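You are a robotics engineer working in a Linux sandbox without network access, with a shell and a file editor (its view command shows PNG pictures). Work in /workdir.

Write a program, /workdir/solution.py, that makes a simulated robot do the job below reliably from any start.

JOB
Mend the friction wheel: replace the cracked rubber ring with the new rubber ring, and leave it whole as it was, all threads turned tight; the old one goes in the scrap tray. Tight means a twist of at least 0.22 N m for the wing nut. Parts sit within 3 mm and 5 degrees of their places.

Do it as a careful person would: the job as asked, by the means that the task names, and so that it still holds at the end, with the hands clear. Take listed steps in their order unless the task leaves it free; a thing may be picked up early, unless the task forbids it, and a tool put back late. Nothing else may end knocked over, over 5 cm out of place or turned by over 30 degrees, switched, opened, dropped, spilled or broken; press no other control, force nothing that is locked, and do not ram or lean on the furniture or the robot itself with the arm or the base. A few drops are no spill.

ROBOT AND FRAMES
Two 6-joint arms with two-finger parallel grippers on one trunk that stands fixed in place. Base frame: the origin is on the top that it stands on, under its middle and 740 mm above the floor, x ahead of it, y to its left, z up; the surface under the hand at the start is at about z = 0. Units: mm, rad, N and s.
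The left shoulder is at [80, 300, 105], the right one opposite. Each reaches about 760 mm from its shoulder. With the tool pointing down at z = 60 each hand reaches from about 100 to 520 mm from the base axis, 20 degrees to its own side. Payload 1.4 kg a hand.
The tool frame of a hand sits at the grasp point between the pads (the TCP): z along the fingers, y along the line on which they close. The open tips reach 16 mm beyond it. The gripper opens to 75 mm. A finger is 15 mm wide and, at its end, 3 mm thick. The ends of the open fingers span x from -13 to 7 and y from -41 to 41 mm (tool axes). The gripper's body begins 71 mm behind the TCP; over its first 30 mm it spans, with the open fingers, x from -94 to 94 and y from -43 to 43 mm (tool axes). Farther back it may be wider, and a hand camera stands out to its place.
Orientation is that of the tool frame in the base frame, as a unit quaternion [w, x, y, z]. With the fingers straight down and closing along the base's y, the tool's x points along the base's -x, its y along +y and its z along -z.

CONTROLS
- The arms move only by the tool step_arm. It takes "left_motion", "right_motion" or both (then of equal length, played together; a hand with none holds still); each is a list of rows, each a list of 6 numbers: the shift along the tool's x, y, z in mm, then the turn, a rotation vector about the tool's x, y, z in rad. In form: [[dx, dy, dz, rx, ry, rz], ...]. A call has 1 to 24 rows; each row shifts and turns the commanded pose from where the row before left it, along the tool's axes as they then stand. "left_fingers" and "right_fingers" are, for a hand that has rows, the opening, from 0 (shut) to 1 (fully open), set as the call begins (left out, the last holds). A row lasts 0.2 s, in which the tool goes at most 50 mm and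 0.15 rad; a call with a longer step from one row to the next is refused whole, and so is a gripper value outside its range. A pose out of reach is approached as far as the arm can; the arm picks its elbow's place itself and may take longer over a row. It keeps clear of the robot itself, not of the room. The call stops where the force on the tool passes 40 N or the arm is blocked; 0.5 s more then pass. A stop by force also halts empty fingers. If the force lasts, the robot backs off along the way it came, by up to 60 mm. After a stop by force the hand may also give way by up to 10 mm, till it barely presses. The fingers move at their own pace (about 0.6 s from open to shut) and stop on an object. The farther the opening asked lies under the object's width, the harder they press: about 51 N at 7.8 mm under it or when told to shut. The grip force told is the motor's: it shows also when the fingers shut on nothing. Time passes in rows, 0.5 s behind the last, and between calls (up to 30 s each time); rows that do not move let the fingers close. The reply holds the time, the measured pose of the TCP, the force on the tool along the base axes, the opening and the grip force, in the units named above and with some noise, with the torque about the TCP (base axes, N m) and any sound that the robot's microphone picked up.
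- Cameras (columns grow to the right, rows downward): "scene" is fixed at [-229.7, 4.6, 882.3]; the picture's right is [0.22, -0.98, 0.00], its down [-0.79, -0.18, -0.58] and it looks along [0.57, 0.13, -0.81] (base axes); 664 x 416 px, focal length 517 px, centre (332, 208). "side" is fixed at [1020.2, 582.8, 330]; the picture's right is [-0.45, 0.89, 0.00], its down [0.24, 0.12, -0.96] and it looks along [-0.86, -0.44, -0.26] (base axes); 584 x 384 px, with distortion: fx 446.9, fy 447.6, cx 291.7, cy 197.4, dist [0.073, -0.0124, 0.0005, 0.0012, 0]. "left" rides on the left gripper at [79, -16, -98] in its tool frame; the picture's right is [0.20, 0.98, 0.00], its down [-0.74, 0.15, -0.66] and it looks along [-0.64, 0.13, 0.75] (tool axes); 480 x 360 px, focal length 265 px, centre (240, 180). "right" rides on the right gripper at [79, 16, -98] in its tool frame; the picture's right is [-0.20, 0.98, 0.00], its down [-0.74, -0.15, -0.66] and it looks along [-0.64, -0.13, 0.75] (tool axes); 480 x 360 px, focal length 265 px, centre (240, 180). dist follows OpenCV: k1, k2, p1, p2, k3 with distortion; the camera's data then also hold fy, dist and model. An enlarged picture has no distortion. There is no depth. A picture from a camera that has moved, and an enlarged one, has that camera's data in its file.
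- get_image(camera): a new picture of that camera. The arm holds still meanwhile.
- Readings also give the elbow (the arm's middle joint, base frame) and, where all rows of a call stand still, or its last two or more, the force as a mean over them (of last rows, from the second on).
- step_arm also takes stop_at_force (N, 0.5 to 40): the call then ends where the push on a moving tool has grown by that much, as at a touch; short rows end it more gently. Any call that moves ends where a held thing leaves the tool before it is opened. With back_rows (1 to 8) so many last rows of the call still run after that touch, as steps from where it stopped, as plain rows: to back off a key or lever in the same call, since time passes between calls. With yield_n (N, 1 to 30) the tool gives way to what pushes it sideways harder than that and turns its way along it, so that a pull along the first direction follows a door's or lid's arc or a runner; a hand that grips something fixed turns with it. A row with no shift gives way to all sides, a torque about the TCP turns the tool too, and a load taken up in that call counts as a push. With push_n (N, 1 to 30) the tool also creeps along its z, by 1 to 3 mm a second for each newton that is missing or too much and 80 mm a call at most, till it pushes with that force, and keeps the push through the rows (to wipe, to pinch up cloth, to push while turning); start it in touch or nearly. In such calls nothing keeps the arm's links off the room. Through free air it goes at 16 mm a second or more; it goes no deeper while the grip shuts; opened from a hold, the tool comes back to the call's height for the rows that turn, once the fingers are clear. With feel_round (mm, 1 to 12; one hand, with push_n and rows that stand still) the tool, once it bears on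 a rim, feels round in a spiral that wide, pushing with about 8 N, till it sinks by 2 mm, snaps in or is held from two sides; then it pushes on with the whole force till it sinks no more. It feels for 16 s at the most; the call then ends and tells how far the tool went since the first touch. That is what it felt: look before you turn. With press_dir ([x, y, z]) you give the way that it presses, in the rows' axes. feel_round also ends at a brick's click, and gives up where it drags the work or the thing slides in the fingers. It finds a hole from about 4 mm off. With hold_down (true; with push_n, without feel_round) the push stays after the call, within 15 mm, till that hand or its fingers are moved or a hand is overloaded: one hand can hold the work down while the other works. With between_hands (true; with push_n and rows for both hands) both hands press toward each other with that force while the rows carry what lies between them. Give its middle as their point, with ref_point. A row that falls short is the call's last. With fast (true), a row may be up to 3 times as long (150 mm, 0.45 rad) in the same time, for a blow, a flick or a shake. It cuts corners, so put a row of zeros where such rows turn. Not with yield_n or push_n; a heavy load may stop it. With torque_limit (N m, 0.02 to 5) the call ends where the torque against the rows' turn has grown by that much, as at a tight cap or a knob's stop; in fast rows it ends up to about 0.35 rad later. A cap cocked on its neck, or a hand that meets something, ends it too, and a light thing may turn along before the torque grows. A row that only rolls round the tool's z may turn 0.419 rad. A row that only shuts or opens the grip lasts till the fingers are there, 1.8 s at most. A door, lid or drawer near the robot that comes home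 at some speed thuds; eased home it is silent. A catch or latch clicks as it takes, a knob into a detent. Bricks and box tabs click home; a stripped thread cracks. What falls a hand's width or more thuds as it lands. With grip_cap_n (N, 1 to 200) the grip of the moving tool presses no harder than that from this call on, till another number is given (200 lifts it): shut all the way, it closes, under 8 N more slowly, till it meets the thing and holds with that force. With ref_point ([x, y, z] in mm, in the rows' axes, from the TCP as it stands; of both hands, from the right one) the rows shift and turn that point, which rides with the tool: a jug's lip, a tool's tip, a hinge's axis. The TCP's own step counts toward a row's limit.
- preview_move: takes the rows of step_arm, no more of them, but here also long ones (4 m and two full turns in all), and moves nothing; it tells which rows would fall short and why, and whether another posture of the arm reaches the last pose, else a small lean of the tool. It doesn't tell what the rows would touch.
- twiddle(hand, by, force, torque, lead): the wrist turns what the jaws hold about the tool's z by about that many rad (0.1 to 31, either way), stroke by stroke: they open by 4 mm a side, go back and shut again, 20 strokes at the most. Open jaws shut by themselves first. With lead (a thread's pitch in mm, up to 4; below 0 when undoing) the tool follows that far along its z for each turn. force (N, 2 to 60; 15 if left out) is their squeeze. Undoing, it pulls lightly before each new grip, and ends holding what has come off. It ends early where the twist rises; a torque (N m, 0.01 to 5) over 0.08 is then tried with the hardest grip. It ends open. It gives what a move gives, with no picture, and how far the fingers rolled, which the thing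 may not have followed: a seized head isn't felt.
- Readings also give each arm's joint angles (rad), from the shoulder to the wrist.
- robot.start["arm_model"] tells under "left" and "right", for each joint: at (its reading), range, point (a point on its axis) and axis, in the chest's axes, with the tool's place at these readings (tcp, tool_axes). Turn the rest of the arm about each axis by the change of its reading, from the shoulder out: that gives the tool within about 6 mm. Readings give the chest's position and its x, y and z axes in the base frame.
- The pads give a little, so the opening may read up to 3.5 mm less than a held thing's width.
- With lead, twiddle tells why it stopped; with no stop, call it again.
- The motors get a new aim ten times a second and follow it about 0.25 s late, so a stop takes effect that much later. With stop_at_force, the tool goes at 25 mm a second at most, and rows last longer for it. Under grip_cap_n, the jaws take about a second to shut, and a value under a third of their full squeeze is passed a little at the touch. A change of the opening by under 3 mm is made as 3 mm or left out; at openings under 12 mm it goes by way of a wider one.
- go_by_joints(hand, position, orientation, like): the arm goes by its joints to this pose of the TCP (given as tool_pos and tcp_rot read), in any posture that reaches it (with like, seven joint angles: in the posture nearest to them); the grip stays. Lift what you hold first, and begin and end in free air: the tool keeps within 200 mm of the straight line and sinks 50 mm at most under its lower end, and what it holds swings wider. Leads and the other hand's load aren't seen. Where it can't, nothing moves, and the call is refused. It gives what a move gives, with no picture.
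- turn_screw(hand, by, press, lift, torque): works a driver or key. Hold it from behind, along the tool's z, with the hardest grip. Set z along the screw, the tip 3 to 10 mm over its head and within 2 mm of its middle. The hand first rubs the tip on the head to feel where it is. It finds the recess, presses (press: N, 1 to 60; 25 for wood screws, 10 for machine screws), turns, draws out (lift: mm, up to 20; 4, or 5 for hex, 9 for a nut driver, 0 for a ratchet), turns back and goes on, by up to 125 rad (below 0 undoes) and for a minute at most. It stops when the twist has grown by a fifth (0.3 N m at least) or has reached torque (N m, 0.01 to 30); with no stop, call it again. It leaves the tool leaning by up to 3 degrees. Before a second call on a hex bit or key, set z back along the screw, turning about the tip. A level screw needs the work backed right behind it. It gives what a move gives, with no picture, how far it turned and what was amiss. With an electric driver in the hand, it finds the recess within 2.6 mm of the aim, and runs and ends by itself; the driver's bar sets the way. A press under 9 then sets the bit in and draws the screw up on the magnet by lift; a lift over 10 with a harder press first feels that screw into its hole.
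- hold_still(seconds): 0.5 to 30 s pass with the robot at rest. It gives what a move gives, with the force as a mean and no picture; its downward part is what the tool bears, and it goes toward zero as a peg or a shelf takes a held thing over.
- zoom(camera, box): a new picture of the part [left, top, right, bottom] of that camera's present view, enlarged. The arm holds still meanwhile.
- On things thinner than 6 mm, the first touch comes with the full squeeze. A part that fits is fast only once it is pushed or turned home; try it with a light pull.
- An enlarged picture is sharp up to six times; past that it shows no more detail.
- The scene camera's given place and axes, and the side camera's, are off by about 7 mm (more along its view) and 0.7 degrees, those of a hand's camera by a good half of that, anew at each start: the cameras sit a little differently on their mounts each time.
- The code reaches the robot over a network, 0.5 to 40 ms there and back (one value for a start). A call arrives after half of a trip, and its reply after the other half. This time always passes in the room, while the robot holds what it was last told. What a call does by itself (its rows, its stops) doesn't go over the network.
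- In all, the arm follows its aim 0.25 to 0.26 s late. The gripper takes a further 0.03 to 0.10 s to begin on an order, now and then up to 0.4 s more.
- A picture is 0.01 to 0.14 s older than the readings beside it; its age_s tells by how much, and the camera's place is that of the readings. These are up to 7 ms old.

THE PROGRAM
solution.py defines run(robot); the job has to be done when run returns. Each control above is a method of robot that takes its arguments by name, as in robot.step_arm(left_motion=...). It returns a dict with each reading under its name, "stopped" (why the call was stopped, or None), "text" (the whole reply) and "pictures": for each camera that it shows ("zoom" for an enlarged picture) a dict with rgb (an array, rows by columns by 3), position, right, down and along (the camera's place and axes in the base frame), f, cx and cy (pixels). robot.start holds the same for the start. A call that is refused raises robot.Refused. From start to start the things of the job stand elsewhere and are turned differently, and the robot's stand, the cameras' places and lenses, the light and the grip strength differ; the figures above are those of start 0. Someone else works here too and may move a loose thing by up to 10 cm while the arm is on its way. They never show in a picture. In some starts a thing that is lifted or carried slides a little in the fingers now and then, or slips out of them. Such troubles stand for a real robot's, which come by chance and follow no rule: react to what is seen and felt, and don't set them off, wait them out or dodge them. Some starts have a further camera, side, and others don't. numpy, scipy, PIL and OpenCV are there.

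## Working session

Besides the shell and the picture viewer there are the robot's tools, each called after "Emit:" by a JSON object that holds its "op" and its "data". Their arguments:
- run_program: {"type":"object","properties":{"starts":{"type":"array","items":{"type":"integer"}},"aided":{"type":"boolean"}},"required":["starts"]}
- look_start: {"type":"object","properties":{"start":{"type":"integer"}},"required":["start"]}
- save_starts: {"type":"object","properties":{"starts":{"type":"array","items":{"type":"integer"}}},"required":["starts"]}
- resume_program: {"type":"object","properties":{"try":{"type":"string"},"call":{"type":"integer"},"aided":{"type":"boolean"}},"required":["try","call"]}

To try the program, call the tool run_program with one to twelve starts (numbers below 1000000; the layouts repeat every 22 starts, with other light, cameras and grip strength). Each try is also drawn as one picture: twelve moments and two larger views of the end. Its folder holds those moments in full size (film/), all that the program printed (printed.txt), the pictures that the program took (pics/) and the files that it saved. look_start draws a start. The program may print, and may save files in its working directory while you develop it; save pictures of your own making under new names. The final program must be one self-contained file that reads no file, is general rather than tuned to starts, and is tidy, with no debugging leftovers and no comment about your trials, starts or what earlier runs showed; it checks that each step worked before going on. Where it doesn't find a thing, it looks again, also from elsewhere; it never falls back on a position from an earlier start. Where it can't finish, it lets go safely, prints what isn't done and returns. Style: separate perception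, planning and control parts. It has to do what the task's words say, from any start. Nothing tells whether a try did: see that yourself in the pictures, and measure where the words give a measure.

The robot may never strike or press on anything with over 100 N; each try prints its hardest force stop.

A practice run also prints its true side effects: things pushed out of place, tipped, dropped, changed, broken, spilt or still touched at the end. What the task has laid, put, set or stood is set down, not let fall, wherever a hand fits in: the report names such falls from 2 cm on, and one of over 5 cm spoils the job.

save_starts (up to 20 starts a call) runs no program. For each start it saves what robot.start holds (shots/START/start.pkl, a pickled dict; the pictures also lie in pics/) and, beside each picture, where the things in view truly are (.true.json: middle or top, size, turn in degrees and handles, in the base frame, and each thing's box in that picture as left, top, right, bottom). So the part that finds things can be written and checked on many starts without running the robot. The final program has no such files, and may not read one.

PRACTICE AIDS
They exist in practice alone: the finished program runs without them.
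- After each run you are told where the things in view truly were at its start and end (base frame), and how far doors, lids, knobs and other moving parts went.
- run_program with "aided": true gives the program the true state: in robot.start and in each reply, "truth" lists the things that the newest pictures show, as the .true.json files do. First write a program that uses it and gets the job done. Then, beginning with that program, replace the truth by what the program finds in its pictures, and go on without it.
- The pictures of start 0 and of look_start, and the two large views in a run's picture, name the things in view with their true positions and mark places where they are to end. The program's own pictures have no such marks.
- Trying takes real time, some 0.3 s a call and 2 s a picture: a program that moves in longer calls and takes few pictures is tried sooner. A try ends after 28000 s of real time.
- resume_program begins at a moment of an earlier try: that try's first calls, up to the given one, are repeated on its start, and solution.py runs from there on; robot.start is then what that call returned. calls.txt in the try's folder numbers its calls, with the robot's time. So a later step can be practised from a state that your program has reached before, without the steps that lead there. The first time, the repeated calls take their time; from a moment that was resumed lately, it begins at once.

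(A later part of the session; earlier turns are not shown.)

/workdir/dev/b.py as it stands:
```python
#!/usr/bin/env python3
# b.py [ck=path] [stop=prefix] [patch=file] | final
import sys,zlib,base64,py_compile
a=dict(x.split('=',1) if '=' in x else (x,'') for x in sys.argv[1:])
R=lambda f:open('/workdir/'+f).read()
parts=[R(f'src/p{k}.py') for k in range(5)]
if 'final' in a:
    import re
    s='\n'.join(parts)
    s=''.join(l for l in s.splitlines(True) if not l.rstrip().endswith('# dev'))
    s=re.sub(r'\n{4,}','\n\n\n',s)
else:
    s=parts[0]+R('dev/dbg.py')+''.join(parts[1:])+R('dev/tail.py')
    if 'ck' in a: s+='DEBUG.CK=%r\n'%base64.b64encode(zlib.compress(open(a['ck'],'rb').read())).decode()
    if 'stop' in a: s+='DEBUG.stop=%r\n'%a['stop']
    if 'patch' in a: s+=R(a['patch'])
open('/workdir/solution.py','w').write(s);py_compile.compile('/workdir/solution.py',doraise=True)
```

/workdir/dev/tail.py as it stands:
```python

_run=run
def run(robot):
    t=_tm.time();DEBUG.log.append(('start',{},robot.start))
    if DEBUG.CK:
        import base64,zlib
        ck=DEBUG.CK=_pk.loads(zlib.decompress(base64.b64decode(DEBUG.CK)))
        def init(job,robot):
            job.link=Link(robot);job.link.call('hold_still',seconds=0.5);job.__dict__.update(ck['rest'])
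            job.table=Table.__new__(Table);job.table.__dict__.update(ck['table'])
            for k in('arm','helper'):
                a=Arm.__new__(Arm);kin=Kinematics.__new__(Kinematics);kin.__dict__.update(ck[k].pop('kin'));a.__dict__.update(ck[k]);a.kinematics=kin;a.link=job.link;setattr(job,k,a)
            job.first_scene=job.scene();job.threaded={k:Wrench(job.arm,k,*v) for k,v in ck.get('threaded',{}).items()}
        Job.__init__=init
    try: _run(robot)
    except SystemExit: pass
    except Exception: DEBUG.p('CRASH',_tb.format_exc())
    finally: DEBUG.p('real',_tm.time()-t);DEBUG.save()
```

```bash
cd /workdir; cat src/p3.py
```

```text
# --------------------------------------------------------------------------------------
# Control: one arm with its camera
# --------------------------------------------------------------------------------------

TRAVEL_HEIGHT = 100.0
EMPTY_OPENING = 6.0


class Failed(Exception):
    """A step that could not be done."""


class Missed(Exception):
    """A step that went amiss and is worth another look and try."""


class Slipped(Missed):
    """A part has left the fingers at about this pose."""

    def __init__(self, name, pose):
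        super().__init__(f"the {name} slipped out of the fingers")
        self.name, self.pose = name, pose


class Gone(Slipped):
    """A nut is no longer on its stud."""


class Link:
    """The robot and its latest readings."""

    def __init__(self, robot):
        self.robot, self.start, self.readings = robot, robot.start, robot.start

    def call(self, control, **arguments):
        reply = getattr(self.robot, control)(**arguments)
        DEBUG.log.append((control, arguments, reply))  # dev
        if "left_tool_pos" in reply:
            self.readings = reply
        return reply


class Arm:
    """Poses here are the readings put right by what the hand's camera has seen.

    While the hand carries a thing, holds is its name and load is its pose in the tool's frame.
    The wrist meets its stop before the readings tell; spare_lean is the turn that is kept in hand for that.
    """

    def __init__(self, link, side):
        self.link, self.side = link, side
        start, first = link.start, link.start["pictures"][side]
        self.kinematics = Kinematics(start["arm_model"][side], frame(np.array(start["chest axes"]).T, start["chest position"]))
        self.balance = colour_balance(first["rgb"])
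        self.lens = {key: first[key] for key in ("f", "cx", "cy", "right", "down", "along", "position")} | {"rgb": None}
        self.picture_size = np.array(first["rgb"].shape[1::-1])
        self.camera = invert(self.read_pose) @ Picture(first, self.balance).pose
        self.offsets, self.correction, self.spare_lean = np.zeros(6), np.eye(4), 0.05
        self.commanded = self.reached
        self.holds, self.load = None, np.eye(4)

    def reading(self, name):
        return self.link.readings[f"{self.side}_{name}"]

    @property
    def angles(self):
        return np.array(self.reading("joint angles"))[JOINTS]

    @property
    def read_pose(self):
        w, x, y, z = self.reading("tcp_rot")
        return frame(Rotation.from_quat([x, y, z, w]).as_matrix(), self.reading("tool_pos"))

    @property
    def reached(self):
        return self.kinematics.inverse(self.read_pose, self.angles)

    @property
    def pose(self):
        return self.correction @ self.kinematics.forward(self.reached + self.offsets)

    @property
    def aim(self):
        return self.correction @ self.kinematics.forward(self.commanded + self.offsets)

    @property
    def position(self):
        return self.pose[:3, 3]

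    @property
    def opening(self):
        return self.reading("opening")

    @property
    def twist(self):
        """The torque that resists a clockwise turn."""
        return self.reading("wrist_torque")[2]

    @property  # dev
    def force(self):  # dev
        return np.array(self.reading("contact_force"))  # dev

    def azimuth(self, point):
        return self.kinematics.azimuth(point)

    def look(self, about=None, size=0.0):
        """A picture of the hand's camera, enlarged to so many mm round a point if one is given."""
        pose = self.pose
        if about is None:
            raw = self.link.call("get_image", camera=self.side)["pictures"][self.side]
        else:
            view = Picture(self.lens, self.balance, pose @ self.camera)
            share = np.clip(2 * view.focal * size / apply(invert(view.pose), about)[2] / self.picture_size[1], 1 / 6, 1)
            extent = share * self.picture_size / 2
            middle = np.clip(view.project(about), extent, self.picture_size - extent)
            box = [int(round(value)) for value in (*(middle - extent), *(middle + extent))]
            raw = self.link.call("zoom", camera=self.side, box=box)["pictures"]["zoom"]
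        DEBUG.notes.append((len(DEBUG.log) - 1, pose @ self.camera, pose, self.opening, self.balance))  # dev
        return Picture(raw, self.balance, pose @ self.camera, gripper_hulls(pose, self.opening))

    def solve(self, target, angles=None, margin=0.01):
        """The angles to command for a pose, or None if it is out of reach."""
        kinematics = self.kinematics
        angles = kinematics.inverse(invert(self.correction) @ target, None if angles is None else angles + self.offsets)
        if angles is None or not kinematics.allows(angles - self.offsets, margin):
            return None
        angles = angles - self.offsets
        strained = kinematics.inverse(kinematics.leaning(kinematics.forward(angles), -self.spare_lean), angles)
        return angles if kinematics.allows(strained, 0.0) else None

    def solve_leaning(self, target, angles):
        """As solve, but the tool may lean outwards as little as the reach asks."""
        for lean in np.r_[np.arange(0, 0.15, 0.015), np.arange(0.15, 0.8, 0.05)]:
            solved = self.solve(self.kinematics.leaning(target, lean), angles)
            if solved is not None:
                return solved
        raise Failed(f"the {self.side} arm can't reach {target[:3, 3].round()}")

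    def follow(self, poses, opening=None, **options):
        """Plays one row a pose; returns why the robot stopped early, if it did."""
        rows, angles = [], self.commanded
        for pose in poses:
            previous, angles = angles, self.solve_leaning(pose, angles)
            rows += joint_rows(self.kinematics, previous, angles, options.get("fast"))
        if opening is not None:
            options[f"{self.side}_fingers"] = float(np.clip(opening / FULL_OPENING, 0, 1))
        stopped = None
        for first in range(0, len(rows), 24):
            reply = self.link.call("step_arm", **{f"{self.side}_motion": rows[first:first + 24]}, **options)
            stopped = reply["stopped"] or ("out of reach" if "out of reach" in reply["text"] else None)
            if DEBUG.extra() and 'torque grew' not in (stopped or ''): DEBUG.p('TEXT', DEBUG.extra(), self.opening)  # dev
            if stopped:
                break
        self.commanded = self.reached if stopped else angles
        if self.holds and (self.opening < EMPTY_OPENING or "left the tool" in (stopped or "")):
            slip, self.holds = Slipped(self.holds, self.pose @ self.load), None
            DEBUG.p('SLIP', slip.name, DEBUG.desc(slip.pose), DEBUG.nut(self) if 'nut' in slip.name else DEBUG.truth(slip.name))  # dev
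            raise slip
        return stopped

    def line(self, start, target, pace=30.0, swing=0.12):
        pivot = self.load[:3, 3] if self.holds else np.zeros(3)
        return straight_path(self.kinematics, start, target, pivot, pace, swing)

    def move(self, target, pace=30.0, rest=1, swing=0.12, **options):
        return self.follow(self.line(self.aim, target, pace, swing) + [target] * rest, **options)

    def trim(self, gain=0.6):
        """In free air, takes the lag of the soft joints into the next command."""
        self.commanded = self.commanded + gain * (self.reached - self.commanded)

    def settle(self, target, tolerance=0.7, tries=4):
        gain = 0.8
        for _ in range(tries):
            before = self.position
            if np.linalg.norm(before - target[:3, 3]) < tolerance:
                return
            self.trim(gain)
            self.move(target, rest=0)
            gain = 1.5 if np.linalg.norm(self.position - before) < 0.4 else 0.8

    def rise(self, height=TRAVEL_HEIGHT):
        if self.position[2] < height - 5:
            self.move(shift(z=height - self.aim[2, 3]) @ self.aim, pace=15)
            self.trim()

    def travel(self, target, opening=None, roughly=False):
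        """Goes up, across and down to a pose in free air; roughly, as far as the arm gets."""
        self.rise()
        above = shift(z=max(0, TRAVEL_HEIGHT - target[2, 3])) @ target
        poses = self.line(self.aim, above) + [above]
        if target[2, 3] < TRAVEL_HEIGHT:
            poses += self.line(above, target, 20) + [target]
        stopped = self.follow(poses, None if self.holds else opening)
        if stopped and not roughly:
            raise Missed(f"the arm was held up: {stopped}")
        self.trim()

    def lower(self, target, beyond=20.0):
        """Goes down on a pose until something bears the tool; returns how far above the pose that was."""
        heights, aim = [self.position[2]], target
        for height in np.arange(self.aim[2, 3] - target[2, 3], -beyond, -3.5)[1:]:
            aim = shift(*at_height(target[:3, 3] - self.position, 0) / 2) @ aim
            self.move(shift(z=height) @ aim, rest=0)
            heights.append(self.position[2])
            if len(heights) > 3 and heights[-3] - heights[-1] < 1.5:
                return heights[-1] - target[2, 3]
        return -np.inf

    def grasp(self, name, part, width, slack=3.5):
        """Shuts the fingers on a thing of about this width that lies at this pose."""
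        opening = self.opening
        self.follow([self.aim] * 3, opening=0)
        if abs(self.opening - width) > slack:
            self.release(opening)
            raise Missed(f"the fingers didn't meet the {name}")
        self.holds, self.load = name, invert(self.pose) @ part

    def lift(self):
        """Raises the thing in the hand gently from where it lies, then up and level."""
        self.move(shift(z=30) @ self.aim, pace=7, rest=0)
        held = self.aim @ self.load
        self.move(self.holding_at(flat(at_height(held[:3, 3], max(held[2, 3], TRAVEL_HEIGHT - GRIP_HEIGHT)), yaw_of(held))), pace=15)
        self.trim()

    def holding_at(self, pose):
        """The tool pose that puts the load at this pose."""
        return pose @ invert(self.load)

    def refit_load(self, fit, picture):
        seen = fit(picture, self.pose @ self.load)
        DEBUG.p('refit', None if seen is None else to_step(invert(self.pose @ self.load) @ seen) * [1, 1, 1, 57, 57, 57])  # dev
        if seen is not None:
            self.load = invert(self.pose) @ seen

    def release(self, opening):
        self.holds = None
        self.follow([self.aim] * 2, opening)
        self.commanded = self.reached

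    def retreat(self):
        """Draws the hand back, high above its own side of the table."""
        self.travel(tool_down(self.kinematics.shoulder + [200, 0, 130], 0.0))
        self.travel(tool_down(self.kinematics.shoulder + [200, 0, 260], 0.0, 0.6))

    def calibrate_camera(self):
        """Finds where the camera sits on the hand from its view of the fingers."""
        for azimuth in np.array([0.0, 0.45, 0.9]) * -np.sign(self.kinematics.shoulder[1]):
            self.travel(tool_down(self.kinematics.shoulder + 205 * direction(azimuth) + [0, 0, 120], azimuth), FULL_OPENING)
            picture = self.look(self.position, 42)
            picture.hulls = []
            fit = fit_outlines(picture, self.pose, finger_outlines(self.opening), [24, 14, 8, 4, 2], [6] * 3 + [0.002] * 3)
            DEBUG.p('camera', fit.support, fit.seen, (invert(fit.pose) @ picture.pose)[:3, 3])  # dev
            if fit.holds(0.6) and fit.support.min() >= 3:
                self.camera = invert(fit.pose) @ picture.pose
                return
        raise Failed(f"the {self.side} camera shows its fingers too poorly")

    def calibrate_joints(self, sightings, wheel):
        """Finds the joints' offsets that make all sightings show one level wheel; returns its pose."""
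        camera = self.camera

        def unpack(x):
            place = flat(at_height(wheel[:3, 3], 0) + x[6:9] * [10, 10, 2], yaw_of(wheel) + x[9] * 0.1)
            return x[:6] * 0.05, place, frame(turn(x[10:] * 0.007), np.zeros(3)) @ camera

        def misfit(x):
            offsets, place, mount = unpack(x)
            errors = [to_step(invert(self.kinematics.forward(angles + offsets)) @ place @ invert(mount @ seen))
                      for angles, seen in sightings]
            return np.r_[(np.array(errors) / [0.5, 0.5, 0.5, 0.004, 0.004, 0.004]).ravel(), x]

        result = least_squares(misfit, np.zeros(13), loss="soft_l1", f_scale=2.0)
        self.offsets, place, self.camera = unpack(result.x)
        drift = np.mean([self.kinematics.forward(angles) - self.kinematics.forward(angles + self.offsets) for angles, _ in sightings], 0)
        self.correction = shift(*drift[:2, 3], -place[2, 3])
        self.spare_lean = max(0.0, 0.55 * self.offsets[PITCH_JOINTS].sum())
        DEBUG.p('offsets', np.degrees(self.offsets), place[:3, 3], np.degrees(yaw_of(place)), 'rms', result.fun[:-13].reshape(-1, 6).std(0))  # dev
        return self.correction @ place


# --------------------------------------------------------------------------------------
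# Control: turning a wing nut on its stud
# --------------------------------------------------------------------------------------

NUT_WIDTH, NUT_OPENING = 14.7, 30.0
ROLL_LIMIT = np.radians(110)
TIGHT_TWIST = 0.52


class Wrench:
    """Works a nut in half turns. Rolls count from the arm's azimuth, heights are those of the nut's underside."""

    def __init__(self, arm, name, stud, height):
        self.arm, self.name, self.stud, self.height = arm, name, stud, height
        self.azimuth = arm.azimuth(stud)

    @property
    def roll(self):
        return wrap(heading_of(self.arm.aim) - self.azimuth)

    @property
    def nut(self):
        return flat(self.stud + [0, 0, self.height])

    def grip(self, roll, rise=0.0):
        """The fingers reach as low on the nut as the plate lets them."""
        return grip_from_above(self.nut, self.azimuth + roll, GRIP_HEIGHT + rise - min(self.height - NUT_SEAT, 2.5))

    def engage(self, near):
        """Looks how the wings stand and brings the open fingers down beside them, at a roll near this one."""
        arm = self.arm
        arm.release(NUT_OPENING)
        arm.travel(self.grip(near, 34))
        heights = []
        for _ in range(2):
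            picture = arm.look(apply(self.nut, [0, 0, NUT_H]), 25)
            heights.append(nut_height(picture, self.stud))
            if heights[-1] is not None:
                self.height = np.clip(self.height, heights[-1] - self.stud[2] - 4, heights[-1] - self.stud[2] + 4)
            yaw = wing_yaw(picture, self.nut, "goldness")
            DEBUG.p('wings', np.degrees(yaw), heights[-1], DEBUG.nut(arm))  # dev
            roll = near + wrap(yaw - self.azimuth - near, np.pi)
            arm.move(self.grip(roll, 27))
            arm.trim()
        if not any(heights):
            raise Gone(self.name, self.nut)
        arm.move(self.grip(roll), pace=8)
        arm.settle(self.grip(roll), 1.5)

    def regrip(self, roll):
        """Lets go, rolls over the wings and comes down beside them."""
        above, turned, down = self.grip(self.roll, 32), self.grip(roll, 32), self.grip(roll)
        poses = [self.arm.aim] * 2 + [above] * 2 + self.arm.line(above, turned, swing=0.4) + [turned, self.grip(roll, 12), down]
        self.arm.follow(poses, NUT_OPENING, fast=True)
        DEBUG.state(self.arm, 'regrip', down[:3, 3], quiet=True)  # dev
        if np.linalg.norm(self.arm.position - down[:3, 3]) > 6.5:
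            raise Missed(f"the fingers came down on {self.name}")
        self.arm.trim()

    def stroke(self, roll, swing, pull=0.0, **options):
        """Shuts the fingers and turns, with a pull at the end if one is asked."""
        start = self.roll
        poses = [self.arm.aim] * 2 + self.arm.line(self.grip(start), self.grip(roll), swing=swing)
        stopped = self.arm.follow(poses + [self.grip(roll, pull)] * (2 if pull else 0), 0, fast=True, **options)
        DEBUG.state(self.arm, 'stroke %.1f' % self.height, self.grip(0.0)[:3, 3], quiet=True)  # dev
        if abs(self.arm.opening - NUT_WIDTH) > 3.5:
            raise Missed(f"the fingers lost {self.name}")
        self.height = np.clip(self.height + PITCH * (self.roll - start) / (2 * np.pi), NUT_SEAT, STUD_TOP - 1.5)
        return stopped

    def comes_away(self):
        """Whether the nut, which is being pulled, follows a further pull."""
        for pull, rise in ((0, 5.5), (30, 15)):
            if pull:
                self.arm.move(self.grip(self.roll, pull))
            if self.arm.position[2] < self.grip(0.0)[2, 3] + rise:
                return False
        return True

    def undo(self):
        """Turns the nut until it comes away in the fingers."""
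        self.engage(-0.3)
        self.stroke(ROLL_LIMIT, 0.14, pull=16)
        for _ in range(30):
            if self.comes_away():
                self.arm.holds, self.arm.load = self.name, invert(self.grip(0.0)) @ facing(self.nut, self.azimuth)
                return
            self.regrip(-np.pi / 2)
            self.stroke(np.pi / 2, 0.38, pull=16)
        raise Failed(f"{self.name} doesn't come off")

    def tighten(self):
        """From fingers beside the wings, turns the nut down until it is tight."""
        resisting = False
        for _ in range(80):
            if self.roll < (-ROLL_LIMIT if resisting else 0.05 - np.pi / 2):
                self.regrip(self.roll + np.pi)
            if resisting:
                self.stroke(self.roll - 0.06, 0.14)
                if self.arm.twist > TIGHT_TWIST:
                    return
                resisting = self.arm.twist > 0.18
            else:
                swing = 0.3 if self.height > NUT_SEAT + 1.5 else 0.14
                resisting = bool(self.stroke(-np.pi / 2, swing, torque_limit=0.22)) or self.arm.twist > 0.18
        raise Failed(f"{self.name} doesn't get tight")
```

```bash
cd /workdir; sed -n 1,270p src/p4.py
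```

```text
# --------------------------------------------------------------------------------------
# The job
# --------------------------------------------------------------------------------------

# Offsets to try in turn when a part comes to rest on a stud instead of going over it.
NEAR_MISSES = [np.zeros(3)] + [radius * direction(angle) for radius in (1.6, 3.0) for angle in np.radians([0, 180, 60, 240, 120, 300])]
HUB_WIDTH, HUB_OPENING = 26.5, 45.0


class Job:
    def __init__(self, robot):
        self.link = Link(robot)
        self.arm, self.helper = Arm(self.link, "left"), Arm(self.link, "right")
        self.shoulders = [self.arm.kinematics.shoulder, self.helper.kinematics.shoulder]
        self.table = Table(self.shoulders)
        self.scene_balance = colour_balance(robot.start["pictures"]["scene"]["rgb"])
        self.first_scene = Picture(robot.start["pictures"]["scene"], self.scene_balance)
        self.studs, self.threaded = {}, {}

    @property
    def wheel(self):
        return self.table.things["wheel"]

    def steps(self):
        return [("find the wheel", self.get_ready), ("find the tray", self.survey), ("find the new ring", self.fetch_new_ring),
                ("find room for the clamp plate", self.reserve_room),
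                *[(f"take off {nut}", partial(self.take_off_nut, nut)) for nut in NUTS],
                ("take off the clamp plate", self.take_off_plate),
                ("lay the cracked ring in the scrap tray", self.scrap_old_ring),
                ("seat the new ring", self.seat_new_ring),
                ("put the clamp plate back", self.seat_plate),
                *[(f"screw {nut} back on", partial(self.screw_on_nut, nut)) for nut in NUTS],
                *[(f"check that {nut} is tight", partial(self.screw_on_nut, nut)) for nut in NUTS],
                ("check the mended wheel", self.inspect)]

    def attempt(self, step, tries=6):
        for left in reversed(range(tries)):
            try:
                return step()
            except Missed as miss:
                DEBUG.p('MISSED', miss)  # dev
                if isinstance(miss, Slipped):
                    self.table.place(miss.name, flat(at_height(miss.pose[:3, 3], 0)))
                    self.threaded.pop(miss.name, None)
                if not left:
                    raise Failed(str(miss))

    # Looking

    def look(self, arm):
        """A picture of the table, past what the hand holds."""
        picture = arm.look().past(ring_hulls(arm.pose @ arm.load) if arm.holds in RING_MASKS else [])
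        self.table.note(picture)
        return picture

    def scene(self):
        return Picture(self.link.call("get_image", camera="scene")["pictures"]["scene"], self.scene_balance)

    def viewpoints(self, arm, name):
        """Where to look for a thing: where it last was, where the scene camera spots it, then all round."""
        if name in self.table.things:
            yield viewpoint(arm.kinematics, self.table.position(name), FINDERS[name].height)
        for take_picture in (lambda: self.first_scene, self.scene)[name in self.table.things:]:
            spot = FINDERS[name].spot(take_picture())
            if spot.score > 0.06:
                yield viewpoint(arm.kinematics, spot.pose[:3, 3], FINDERS[name].height)
        yield from lookouts(arm.kinematics)

    def locate(self, arm, name):
        """Finds a thing with a hand's camera."""
        finder = FINDERS[name]
        for view in self.viewpoints(arm, name):
            arm.travel(view, FULL_OPENING, roughly=True)
            picture = self.look(arm)
            spot = finder.spot(picture)
            better = viewpoint(arm.kinematics, spot.pose[:3, 3], finder.height)
            if spot.score > 0.1 and apart(better[:3, 3], view[:3, 3]) > 35:
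                arm.travel(better, roughly=True)
                picture = self.look(arm)
                spot = finder.spot(picture)
            near = spot.pose if spot.score > 0.1 else self.table.things.get(name)
            pose = None if near is None else finder.find(picture, near)
            DEBUG.p('locate', name, '%.2f' % spot.score, DEBUG.desc(pose), DEBUG.truth(name))  # dev
            if pose is not None:
                self.table.place(name, pose)
                return pose
        raise Missed(f"the {name} is nowhere to be seen")

    def look_at_nut(self, name, ground, size=35.0):
        """An enlarged picture of a point of the ground, past what else might be taken for this nut."""
        return self.arm.look(ground + [0, 0, NUT_H], size).past(self.table.hulls(name, ground[2]))

    def locate_nut(self, name):
        """Finds a loose nut: from close by if it should stand on the free table, else by a search."""
        arm, place = self.arm, self.table.position(name)
        for roll in (0.0, 1.2) if self.table.lies_free(name) else ():
            arm.travel(grip_from_above(flat(place), arm.azimuth(place) + roll, 55), NUT_OPENING)
            nut = find_nut(self.look_at_nut(name, place), place, 20)
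            DEBUG.p('locate', name, DEBUG.desc(nut), DEBUG.nut(arm))  # dev
            if nut is not None:
                return nut
        return self.search_nut(name)

    def search_nut(self, name):
        """Looks over the wheel and the table, in widening rounds, for a nut that may lie in any way."""
        arm, last = self.arm, at_height(self.table.position(name), 0)
        rounds = [radius * direction(arm.azimuth(last) + angle) for radius in (110, 230) for angle in np.arange(6) * np.pi / 3]
        for aim in last + np.array([np.zeros(3)] + rounds):
            view = viewpoint(arm.kinematics, aim)
            if self.table.headroom()[cells(view[:3, 3])] < HAND_R:
                continue
            arm.travel(view, FULL_OPENING, roughly=True)
            picture = self.look(arm)
            for ground, within in ((aim, 140), (at_height(self.wheel[:3, 3], NUT_SEAT), PLATE_R)):
                spot = spot_stray_nut(picture.past(self.table.hulls(name, ground[2])), ground, within)
                if spot.score > 0.2:
                    match = match_nut(self.look_at_nut(name, spot.pose[:3, 3], 45), spot.pose[:3, 3])
                    DEBUG.p('search', name, '%.2f %.2f' % (spot.score, match.score), DEBUG.desc(match.pose), DEBUG.things('wing nut'))  # dev
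                    if match.score > 0.62:
                        return match.pose
        raise Failed(f"{name} is nowhere to be seen")

    # Getting ready

    def get_ready(self):
        """Chooses the arm that is nearer to the wheel and calibrates it on views of the wheel."""
        spot = spot_wheel(self.first_scene)
        if spot.score < 0.1:
            self.arm.retreat()
            self.helper.retreat()
            spot = spot_wheel(self.scene())
        self.arm, self.helper = sorted((self.arm, self.helper), key=lambda arm: apart(arm.kinematics.shoulder, spot.pose[:3, 3]))
        arm, sightings = self.arm, []
        self.helper.retreat()
        arm.calibrate_camera()
        wheel = self.locate(arm, "wheel")
        centre = wheel[:3, 3]
        for roll, height, lean in ((0, 105, 0), (0.9, 102, 0), (1.7, 102, 0), (0, 115, 0.3), (-0.9, 102, 0), (-1.7, 102, 0)):
            arm.move(tool_down(centre + [0, 0, height], arm.azimuth(centre) + roll, lean), rest=2, opening=30)
            picture = arm.look(centre + [0, 0, NUT_SEAT], 85)
            seen = find_wheel(picture, spot_wheel(picture).pose)
            DEBUG.p('wheel', DEBUG.desc(seen))  # dev
            if seen is not None:
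                seen = facing(seen, yaw_of(wheel) + wrap(yaw_of(seen) - yaw_of(wheel), 2 * np.pi / 3))
                sightings.append((arm.reached, invert(picture.pose) @ seen))
        if len(sightings) < 4:
            raise Missed("the wheel shows too poorly")
        self.table = Table(self.shoulders)
        self.table.place("wheel", arm.calibrate_joints(sightings, wheel))
        self.table.place("old ring", self.wheel @ shift(z=DISC_TOP))
        self.table.place("plate", self.wheel @ shift(z=PLATE_SEAT))
        for name, stud in zip(NUTS, STUDS):
            self.table.place(name, self.wheel @ shift(*at_height(stud, NUT_SEAT)))

    def survey(self):
        self.table.note(self.first_scene)
        self.locate(self.arm, "tray")
        for view in lookouts(self.arm.kinematics):
            self.arm.travel(view, FULL_OPENING, roughly=True)
            self.look(self.arm)

    def fetch_new_ring(self):
        """Finds the new ring; if it lies before the other arm, that one brings it nearer."""
        arm, helper, name = self.arm, self.helper, "new ring"
        if not helper.holds:
            try:
                ring = self.locate(arm, name)
                if apart(ring[:3, 3], helper.position) > 170 and apart(ring[:3, 3], arm.kinematics.shoulder) < 560:
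                    return ring
            except Missed:
                self.table.things.pop(name, None)
            arm.retreat()
            helper.calibrate_camera()
            self.pick_ring(helper, name, self.locate(helper, name), flat(self.handover_place(name)))
        place = flat(self.handover_place(name))
        self.put_ring(helper, name, place, 20)
        helper.retreat()
        return self.locate(arm, name)

    def handover_place(self, name):
        return self.free_place(name, np.mean(self.shoulders, 0) + [150, 0, 0], self.shoulders, 480)

    # Setting things down

    def free_place(self, name, near, shoulders, reach):
        place = self.table.parking_place(name, near, shoulders, reach)
        if place is None:
            raise Failed(f"there is no room on the table for the {name}")
        return place

    def reserve_room(self):
        place = self.free_place("plate", self.wheel[:3, 3], [self.arm.kinematics.shoulder], 370)
        self.table.place("plate's place", flat(place))

    def set_down(self, name, pose):
        arm = self.arm
        arm.travel(shift(z=18) @ arm.holding_at(pose))
        gap = arm.lower(arm.holding_at(pose))
        DEBUG.state(arm, 'set down %s gap %.1f' % (name, gap), name=name)  # dev
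        if abs(gap) > 10:
            self.table.low &= apart(GRID, pose[:3, 3]) > RADII[name]
            raise Missed(f"the {name} didn't come to rest on the table")
        self.table.place(name, flat(at_height(pose[:3, 3], gap), yaw_of(pose)))
        arm.release(arm.opening + 16)

    def park(self, name):
        """Sets the thing in the hand down on a free part of the table."""
        arm = self.arm
        held = arm.pose @ arm.load
        place = self.free_place(name, held[:3, 3], [arm.kinematics.shoulder], 370)
        self.set_down(name, flat(place, yaw_of(held) + arm.azimuth(place) - heading_of(arm.pose)))

    # Loose nuts

    def stand_nut(self, name):
        """Brings a loose nut to stand on a free part of the table, wherever and however it lies."""
        arm, stud = self.arm, self.studs[name]
        if not arm.holds and apart(self.table.position(name), stud) < 25:
            with suppress(Gone):
                Wrench(arm, name, stud, STUD_TOP - 2).undo()
        for _ in range(6):
            if arm.holds:
                self.put_nut_down(name)
            self.table.place(name, self.locate_nut(name))
            if self.table.lies_free(name):
                return self.table.things[name]
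            self.take_stray_nut(name)
        raise Missed(f"{name} doesn't come to stand")

    def take_stray_nut(self, name):
        arm, nut = self.arm, self.table.things[name]
        ground = at_height(apply(nut, BOSS), ground_under(nut))
        for tool, opening in plan_nut_grips(arm, self.table, name):
            arm.travel(shift(z=56) @ tool, opening)
            match = match_nut(self.look_at_nut(name, ground), ground)
            error = shift(*at_height(apply(match.pose, BOSS) - ground, 0) * (match.score > 0.62))
            arm.settle(shift(z=52) @ error @ tool, 1.0)
            gap = arm.lower(error @ tool)
            DEBUG.state(arm, 'stray %.2f %s gap %.1f' % (match.score, error[:2, 3], gap), name=name)  # dev
            if abs(gap) < 7:
                arm.release(opening)
                arm.grasp(name, shift(z=gap) @ error @ nut, 23, 14.5)
                arm.rise()
                DEBUG.state(arm, 'stray up', name=name)  # dev
                return
        raise Missed(f"the fingers don't get at {name}")

    def put_nut_down(self, name):
        """Sets the nut in the hand down upright if the grip allows that, else so that it can be stood up next."""
        arm, lying = self.arm, self.table.things[name]
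        if tilt_of(lying) < 1:
            self.park(name)
        elif arm.load[0, 2] < -0.7 and arm.load[2, 2] < 0:
            self.set_down(name, grounded(righting_tools(lying)[1] @ arm.load))
        else:
            self.set_down(name, plan_righting_place(arm, self.table, name))

    # Taking the wheel apart

    def take_off_nut(self, name):
        arm = self.arm
        if name not in self.studs:
            self.studs[name] = self.sight_stud(NUTS.index(name))
            self.threaded[name] = Wrench(arm, name, self.studs[name], NUT_SEAT)
        if name in self.threaded:
            self.threaded[name].undo()
            DEBUG.state(arm, 'off at %.1f' % self.threaded[name].height, name=name)  # dev
            del self.threaded[name]
            arm.rise()
```

```bash
cd /workdir; sed -n 271,510p src/p4.py
```

```text
            arm.refit_load(fit_held_nut, arm.look(apply(arm.pose, [0, 0, 12]), 20))
        self.stand_nut(name)

    def sight_stud(self, index):
        """The place of a stud as it is seen from the posture that works its nut."""
        arm, stud = self.arm, apply(self.wheel, STUDS[index])
        arm.travel(grip_from_above(flat(stud), arm.azimuth(stud), TRAVEL_HEIGHT), NUT_OPENING)
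        picture = arm.look(apply(self.wheel, [0, 0, NUT_SEAT]), 85)
        fit = fit_outlines(picture, self.wheel, wheel_outlines(range(index, 3)), [8, 4, 2], [3, 3, 3, 0.01, 0.01, 0.01])
        DEBUG.p('stud', fit.support, fit.seen, apply(fit.pose, STUDS[index]) - stud)  # dev
        return apply(fit.pose, STUDS[index]) if fit.holds() else stud

    def pick_plate(self, plate):
        arm = self.arm
        grip = grip_from_above(plate, arm.azimuth(plate[:3, 3]), PLATE_H + GRIP_HEIGHT)
        arm.travel(grip @ shift(z=-25), HUB_OPENING)
        plate = fit_plate(arm.look(), plate)
        DEBUG.p('close', DEBUG.desc(plate), DEBUG.truth('plate'))  # dev
        if plate is None:
            raise Missed("the plate isn't where it was")
        grip = grip_from_above(plate, heading_of(grip), PLATE_H + GRIP_HEIGHT)
        arm.move(grip, pace=10)
        arm.settle(grip, 1.0)
        arm.grasp("plate", plate, HUB_WIDTH)
        arm.lift()
        DEBUG.state(arm, 'plate up', name='plate')  # dev

    def take_off_plate(self):
        arm = self.arm
        self.table.things.pop("plate's place", None)
        if not arm.holds:
            plate = self.locate(arm, "plate")
            if self.table.lies_free("plate"):
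                return
            self.pick_plate(plate)
        arm.refit_load(fit_plate, arm.look())
        self.park("plate")
        self.locate(arm, "plate")
        if not self.table.lies_free("plate"):
            raise Missed("the plate doesn't lie free on the table")

    # The rings

    def pick_ring(self, arm, name, ring, target):
        """Takes a ring by its wall, in a grasp that suits the target."""
        plan = plan_ring_move(arm, self.table, name, ring, target)
        if plan is None:
            raise Failed(f"the {arm.side} arm can't take the {name} to its place")
        held, ring = plan
        DEBUG.p('plan', name, DEBUG.plan, 'roll %.0f' % np.degrees(wrap(yaw_of(ring) - arm.azimuth(ring[:3, 3]))))  # dev
        arm.travel(ring @ shift(z=35) @ invert(held), RING_OPENING)
        seen = fit_ring(arm.look(), ring, RING_MASKS[name])
        DEBUG.p('close', DEBUG.desc(seen), DEBUG.truth(name))  # dev
        if seen is None:
            raise Missed(f"the {name} isn't where it was")
        ring = facing(seen, yaw_of(ring))
        grip = ring @ invert(held)
        arm.move(grip, pace=10)
        arm.settle(grip, 1.2)
        arm.grasp(name, ring, RING_H)
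        away = at_height(ring[:3, 3] - self.wheel[:3, 3], 0)
        overlap = 2 * RING_R + 8 - np.linalg.norm(away)
        if ring[2, 3] < RING_H / 2 and overlap > 0:
            arm.move(shift(*at_height(away * overlap / np.linalg.norm(away), 6)) @ grip, pace=6)
        arm.lift()
        DEBUG.state(arm, 'ring up', name=name)  # dev

    def put_ring(self, arm, name, place, slack=10):
        """Sets the ring in the hand down; it may meet its place so many mm too high or too low."""
        put = best_ring_turn(arm, self.table, name, place, arm.load).plan
        if put is None:
            raise Failed(f"the {arm.side} arm can't bring the {name} to its place")
        arm.travel(shift(z=40) @ arm.holding_at(put))
        arm.refit_load(partial(fit_ring, mask=RING_MASKS[name]), arm.look())
        arm.settle(shift(z=34) @ arm.holding_at(put), 1.0)
        gap = arm.lower(arm.holding_at(put), slack + 10)
        DEBUG.state(arm, 'put %s gap %.1f' % (name, gap), name=name)  # dev
        if abs(gap) > slack:
            raise Missed(f"the {name} didn't go down into its place")
        self.table.place(name, shift(z=gap) @ put)
        arm.release(RING_H + 12)
        arm.rise()

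    def tray_floor(self):
        return self.locate(self.arm, "tray") @ shift(z=TRAY_FLOOR)

    def ring_lies_at(self, name, place, slack):
        """Looks whether a ring lies level at a place, within so many mm to the side."""
        off = invert(place) @ self.locate(self.arm, name)
        DEBUG.p('lies at', to_step(off)[:3], np.degrees(tilt_of(off)))  # dev
        return np.abs(off[:2, 3]).max() < slack and abs(off[2, 3]) < 10 and tilt_of(off) < 0.08

    def scrap_old_ring(self):
        arm, name = self.arm, "old ring"
        if not arm.holds:
            floor = self.tray_floor()
            if self.ring_lies_at(name, floor, 28):
                return
            self.pick_ring(arm, name, self.table.things[name], floor)
        self.put_ring(arm, name, self.tray_floor(), 14)
        if not self.ring_lies_at(name, self.tray_floor(), 28):
            raise Missed("the cracked ring doesn't lie in the tray")

    def seat_new_ring(self):
        arm, name, seat = self.arm, "new ring", self.wheel @ shift(z=DISC_TOP)
        if not arm.holds:
            self.pick_ring(arm, name, self.fetch_new_ring(), seat)
        self.put_ring(arm, name, seat)
        if not self.ring_lies_at(name, seat, 3.5):
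            raise Missed("the new ring doesn't sit true")

    # Putting the wheel together

    def seat_plate(self):
        arm = self.arm
        if not arm.holds:
            self.pick_plate(self.locate(arm, "plate"))
        for offset in NEAR_MISSES:
            seats = [shift(*offset) @ self.wheel @ shift(z=PLATE_SEAT) @ spin(angle) for angle in STUD_ANGLES]
            seat = min(seats, key=lambda seat: abs(wrap(heading_of(arm.holding_at(seat)) - arm.azimuth(seat[:3, 3]))))
            (arm.move if offset.any() else arm.travel)(shift(z=24) @ arm.holding_at(seat))
            arm.refit_load(fit_plate, arm.look())
            arm.settle(shift(z=18) @ arm.holding_at(seat))
            gap = arm.lower(arm.holding_at(seat))
            DEBUG.state(arm, 'plate gap %.1f' % gap, name='plate')  # dev
            if abs(gap) < 4:
                self.table.place("plate", seat)
                arm.release(HUB_OPENING)
                return
        raise Missed("the plate doesn't go over the studs")

    def pick_nut(self, name):
        arm, nut = self.arm, self.stand_nut(name)
        azimuth = arm.azimuth(nut[:3, 3])
        arm.move(grip_from_above(nut, azimuth + wrap(yaw_of(nut) - azimuth, np.pi), GRIP_HEIGHT + 24))
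        arm.trim()
        nut = find_nut(arm.look(apply(nut, [0, 0, NUT_H]), 25), nut[:3, 3], 8)
        DEBUG.p('close', DEBUG.desc(nut), DEBUG.nut(arm))  # dev
        if nut is None:
            raise Missed(f"{name} isn't where it was")
        nut = facing(nut, heading_of(arm.aim) + wrap(yaw_of(nut) - heading_of(arm.aim), np.pi))
        grip = grip_from_above(nut, yaw_of(nut), GRIP_HEIGHT - 1)
        arm.move(grip, pace=8)
        arm.settle(grip)
        arm.grasp(name, nut, NUT_WIDTH)

    def start_nut(self, name):
        """Sets the nut in the hand on its stud and turns it until a pull shows that the thread has caught."""
        arm, stud = self.arm, self.studs[name]
        azimuth = arm.azimuth(stud)

        def holding(place, height, roll):
            return arm.holding_at(flat(place + [0, 0, height], azimuth + roll))

        arm.travel(holding(stud, STUD_TOP + 26, ROLL_LIMIT))
        for offset in NEAR_MISSES:
            arm.refit_load(fit_held_nut, arm.look(apply(arm.pose, [0, 0, 12]), 20))
            place = stud
            for _ in range(2):
                arm.settle(holding(place + offset, STUD_TOP + 26, ROLL_LIMIT), 1.0, 2)
                seen = fit_stud(arm.look(place + [0, 0, STUD_TOP], 30), place)
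                DEBUG.p('stud', None if seen is None else seen - stud)  # dev
                place = place if seen is None else seen
            place = place + offset
            arm.move(holding(place, STUD_TOP + 5, ROLL_LIMIT), pace=10)
            arm.settle(holding(place, STUD_TOP + 4, ROLL_LIMIT), 0.6)
            gap = arm.lower(holding(place, STUD_TOP, ROLL_LIMIT))
            DEBUG.state(arm, 'nut gap %.1f' % gap, place + [0, 0, STUD_TOP + GRIP_HEIGHT], name=name)  # dev
            arm.move(holding(place, STUD_TOP + gap - 8, -np.pi / 2), swing=0.14, rest=0)
            rest = arm.position[2]
            arm.move(shift(z=18) @ arm.aim)
            DEBUG.state(arm, 'pull %.1f' % (arm.position[2] - rest), place + [0, 0, STUD_TOP + GRIP_HEIGHT], name=name)  # dev
            if arm.position[2] < rest + 3:
                arm.holds = None
                return
            arm.move(holding(stud, STUD_TOP + 26, -np.pi / 2), rest=0)
            arm.move(holding(stud, STUD_TOP + 26, ROLL_LIMIT))
        raise Missed(f"{name} doesn't take the thread")

    def screw_on_nut(self, name):
        arm = self.arm
        if name in self.threaded:
            self.threaded[name].engage(0.3)
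        else:
            self.pick_nut(name)
            self.start_nut(name)
            self.threaded[name] = Wrench(arm, name, self.studs[name], STUD_TOP - 2.8)
            self.table.place(name, self.threaded[name].nut)
        wrench = self.threaded[name]
        wrench.tighten()
        DEBUG.state(arm, 'tight at %.1f' % wrench.height, name=name)  # dev
        if wrench.height > NUT_SEAT + 2.5:
            wrench.undo()
            del self.threaded[name]
            raise Missed(f"{name} jams before it is down")
        wrench.height = NUT_SEAT
        arm.release(NUT_OPENING)

    def inspect(self):
        """Looks whether the plate and all three nuts are in their places."""
        arm, unseen = self.arm, np.ones(3, bool)
        for aside in (0, 45, -45):
            arm.travel(shift(*aside * direction(arm.azimuth(self.wheel[:3, 3]) + np.pi / 2)) @ viewpoint(arm.kinematics, self.wheel[:3, 3]), FULL_OPENING)
            fit = fit_outlines(arm.look(), self.wheel, wheel_outlines(range(3)), [6, 3, 2], [3, 3, 3, 0.02, 0.02, 0.02])
            DEBUG.p('inspect', fit.support, fit.seen, to_step(invert(self.wheel) @ fit.pose))  # dev
            unseen &= ~(fit.holds() & (fit.support[3:] >= 10))
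            if not unseen.any():
                return
        raise Failed("the wheel doesn't look whole")

    def let_go(self):
        """Sets down what a hand still holds, and draws the hands back."""
        for arm in (self.arm, self.helper):
            if arm.holds:
                arm.lower(shift(z=-(arm.pose @ arm.load)[2, 3]) @ arm.pose)
            arm.release(max(arm.opening, min(arm.opening + 15, HUB_OPENING)))
            arm.retreat()


def run(robot):
    job = Job(robot)
    steps = job.steps()
    steps = DEBUG.begin(job, steps)  # dev
    try:
        while steps:
            DEBUG.step(job, steps)  # dev
            job.attempt(steps[0][1])
            steps.pop(0)
    except (Failed, robot.Refused) as failure:
        print(f"Stopped, as {failure}. Not done: {'; '.join(name for name, _ in steps)}.")
        DEBUG.p('FAILED', failure)  # dev
    try:
        job.attempt(job.let_go)
    except (Failed, robot.Refused) as failure:
        print(f"The hands are not clear, as {failure}.")
```

```bash
cd /workdir; rm -rf src_023; cp -r src src_023; python dev/b.py; tail -5 solution.py
```

```text
        Job.__init__=init
    try: _run(robot)
    except SystemExit: pass
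    except Exception: DEBUG.p('CRASH',_tb.format_exc())
    finally: DEBUG.p('real',_tm.time()-t);DEBUG.save()
```

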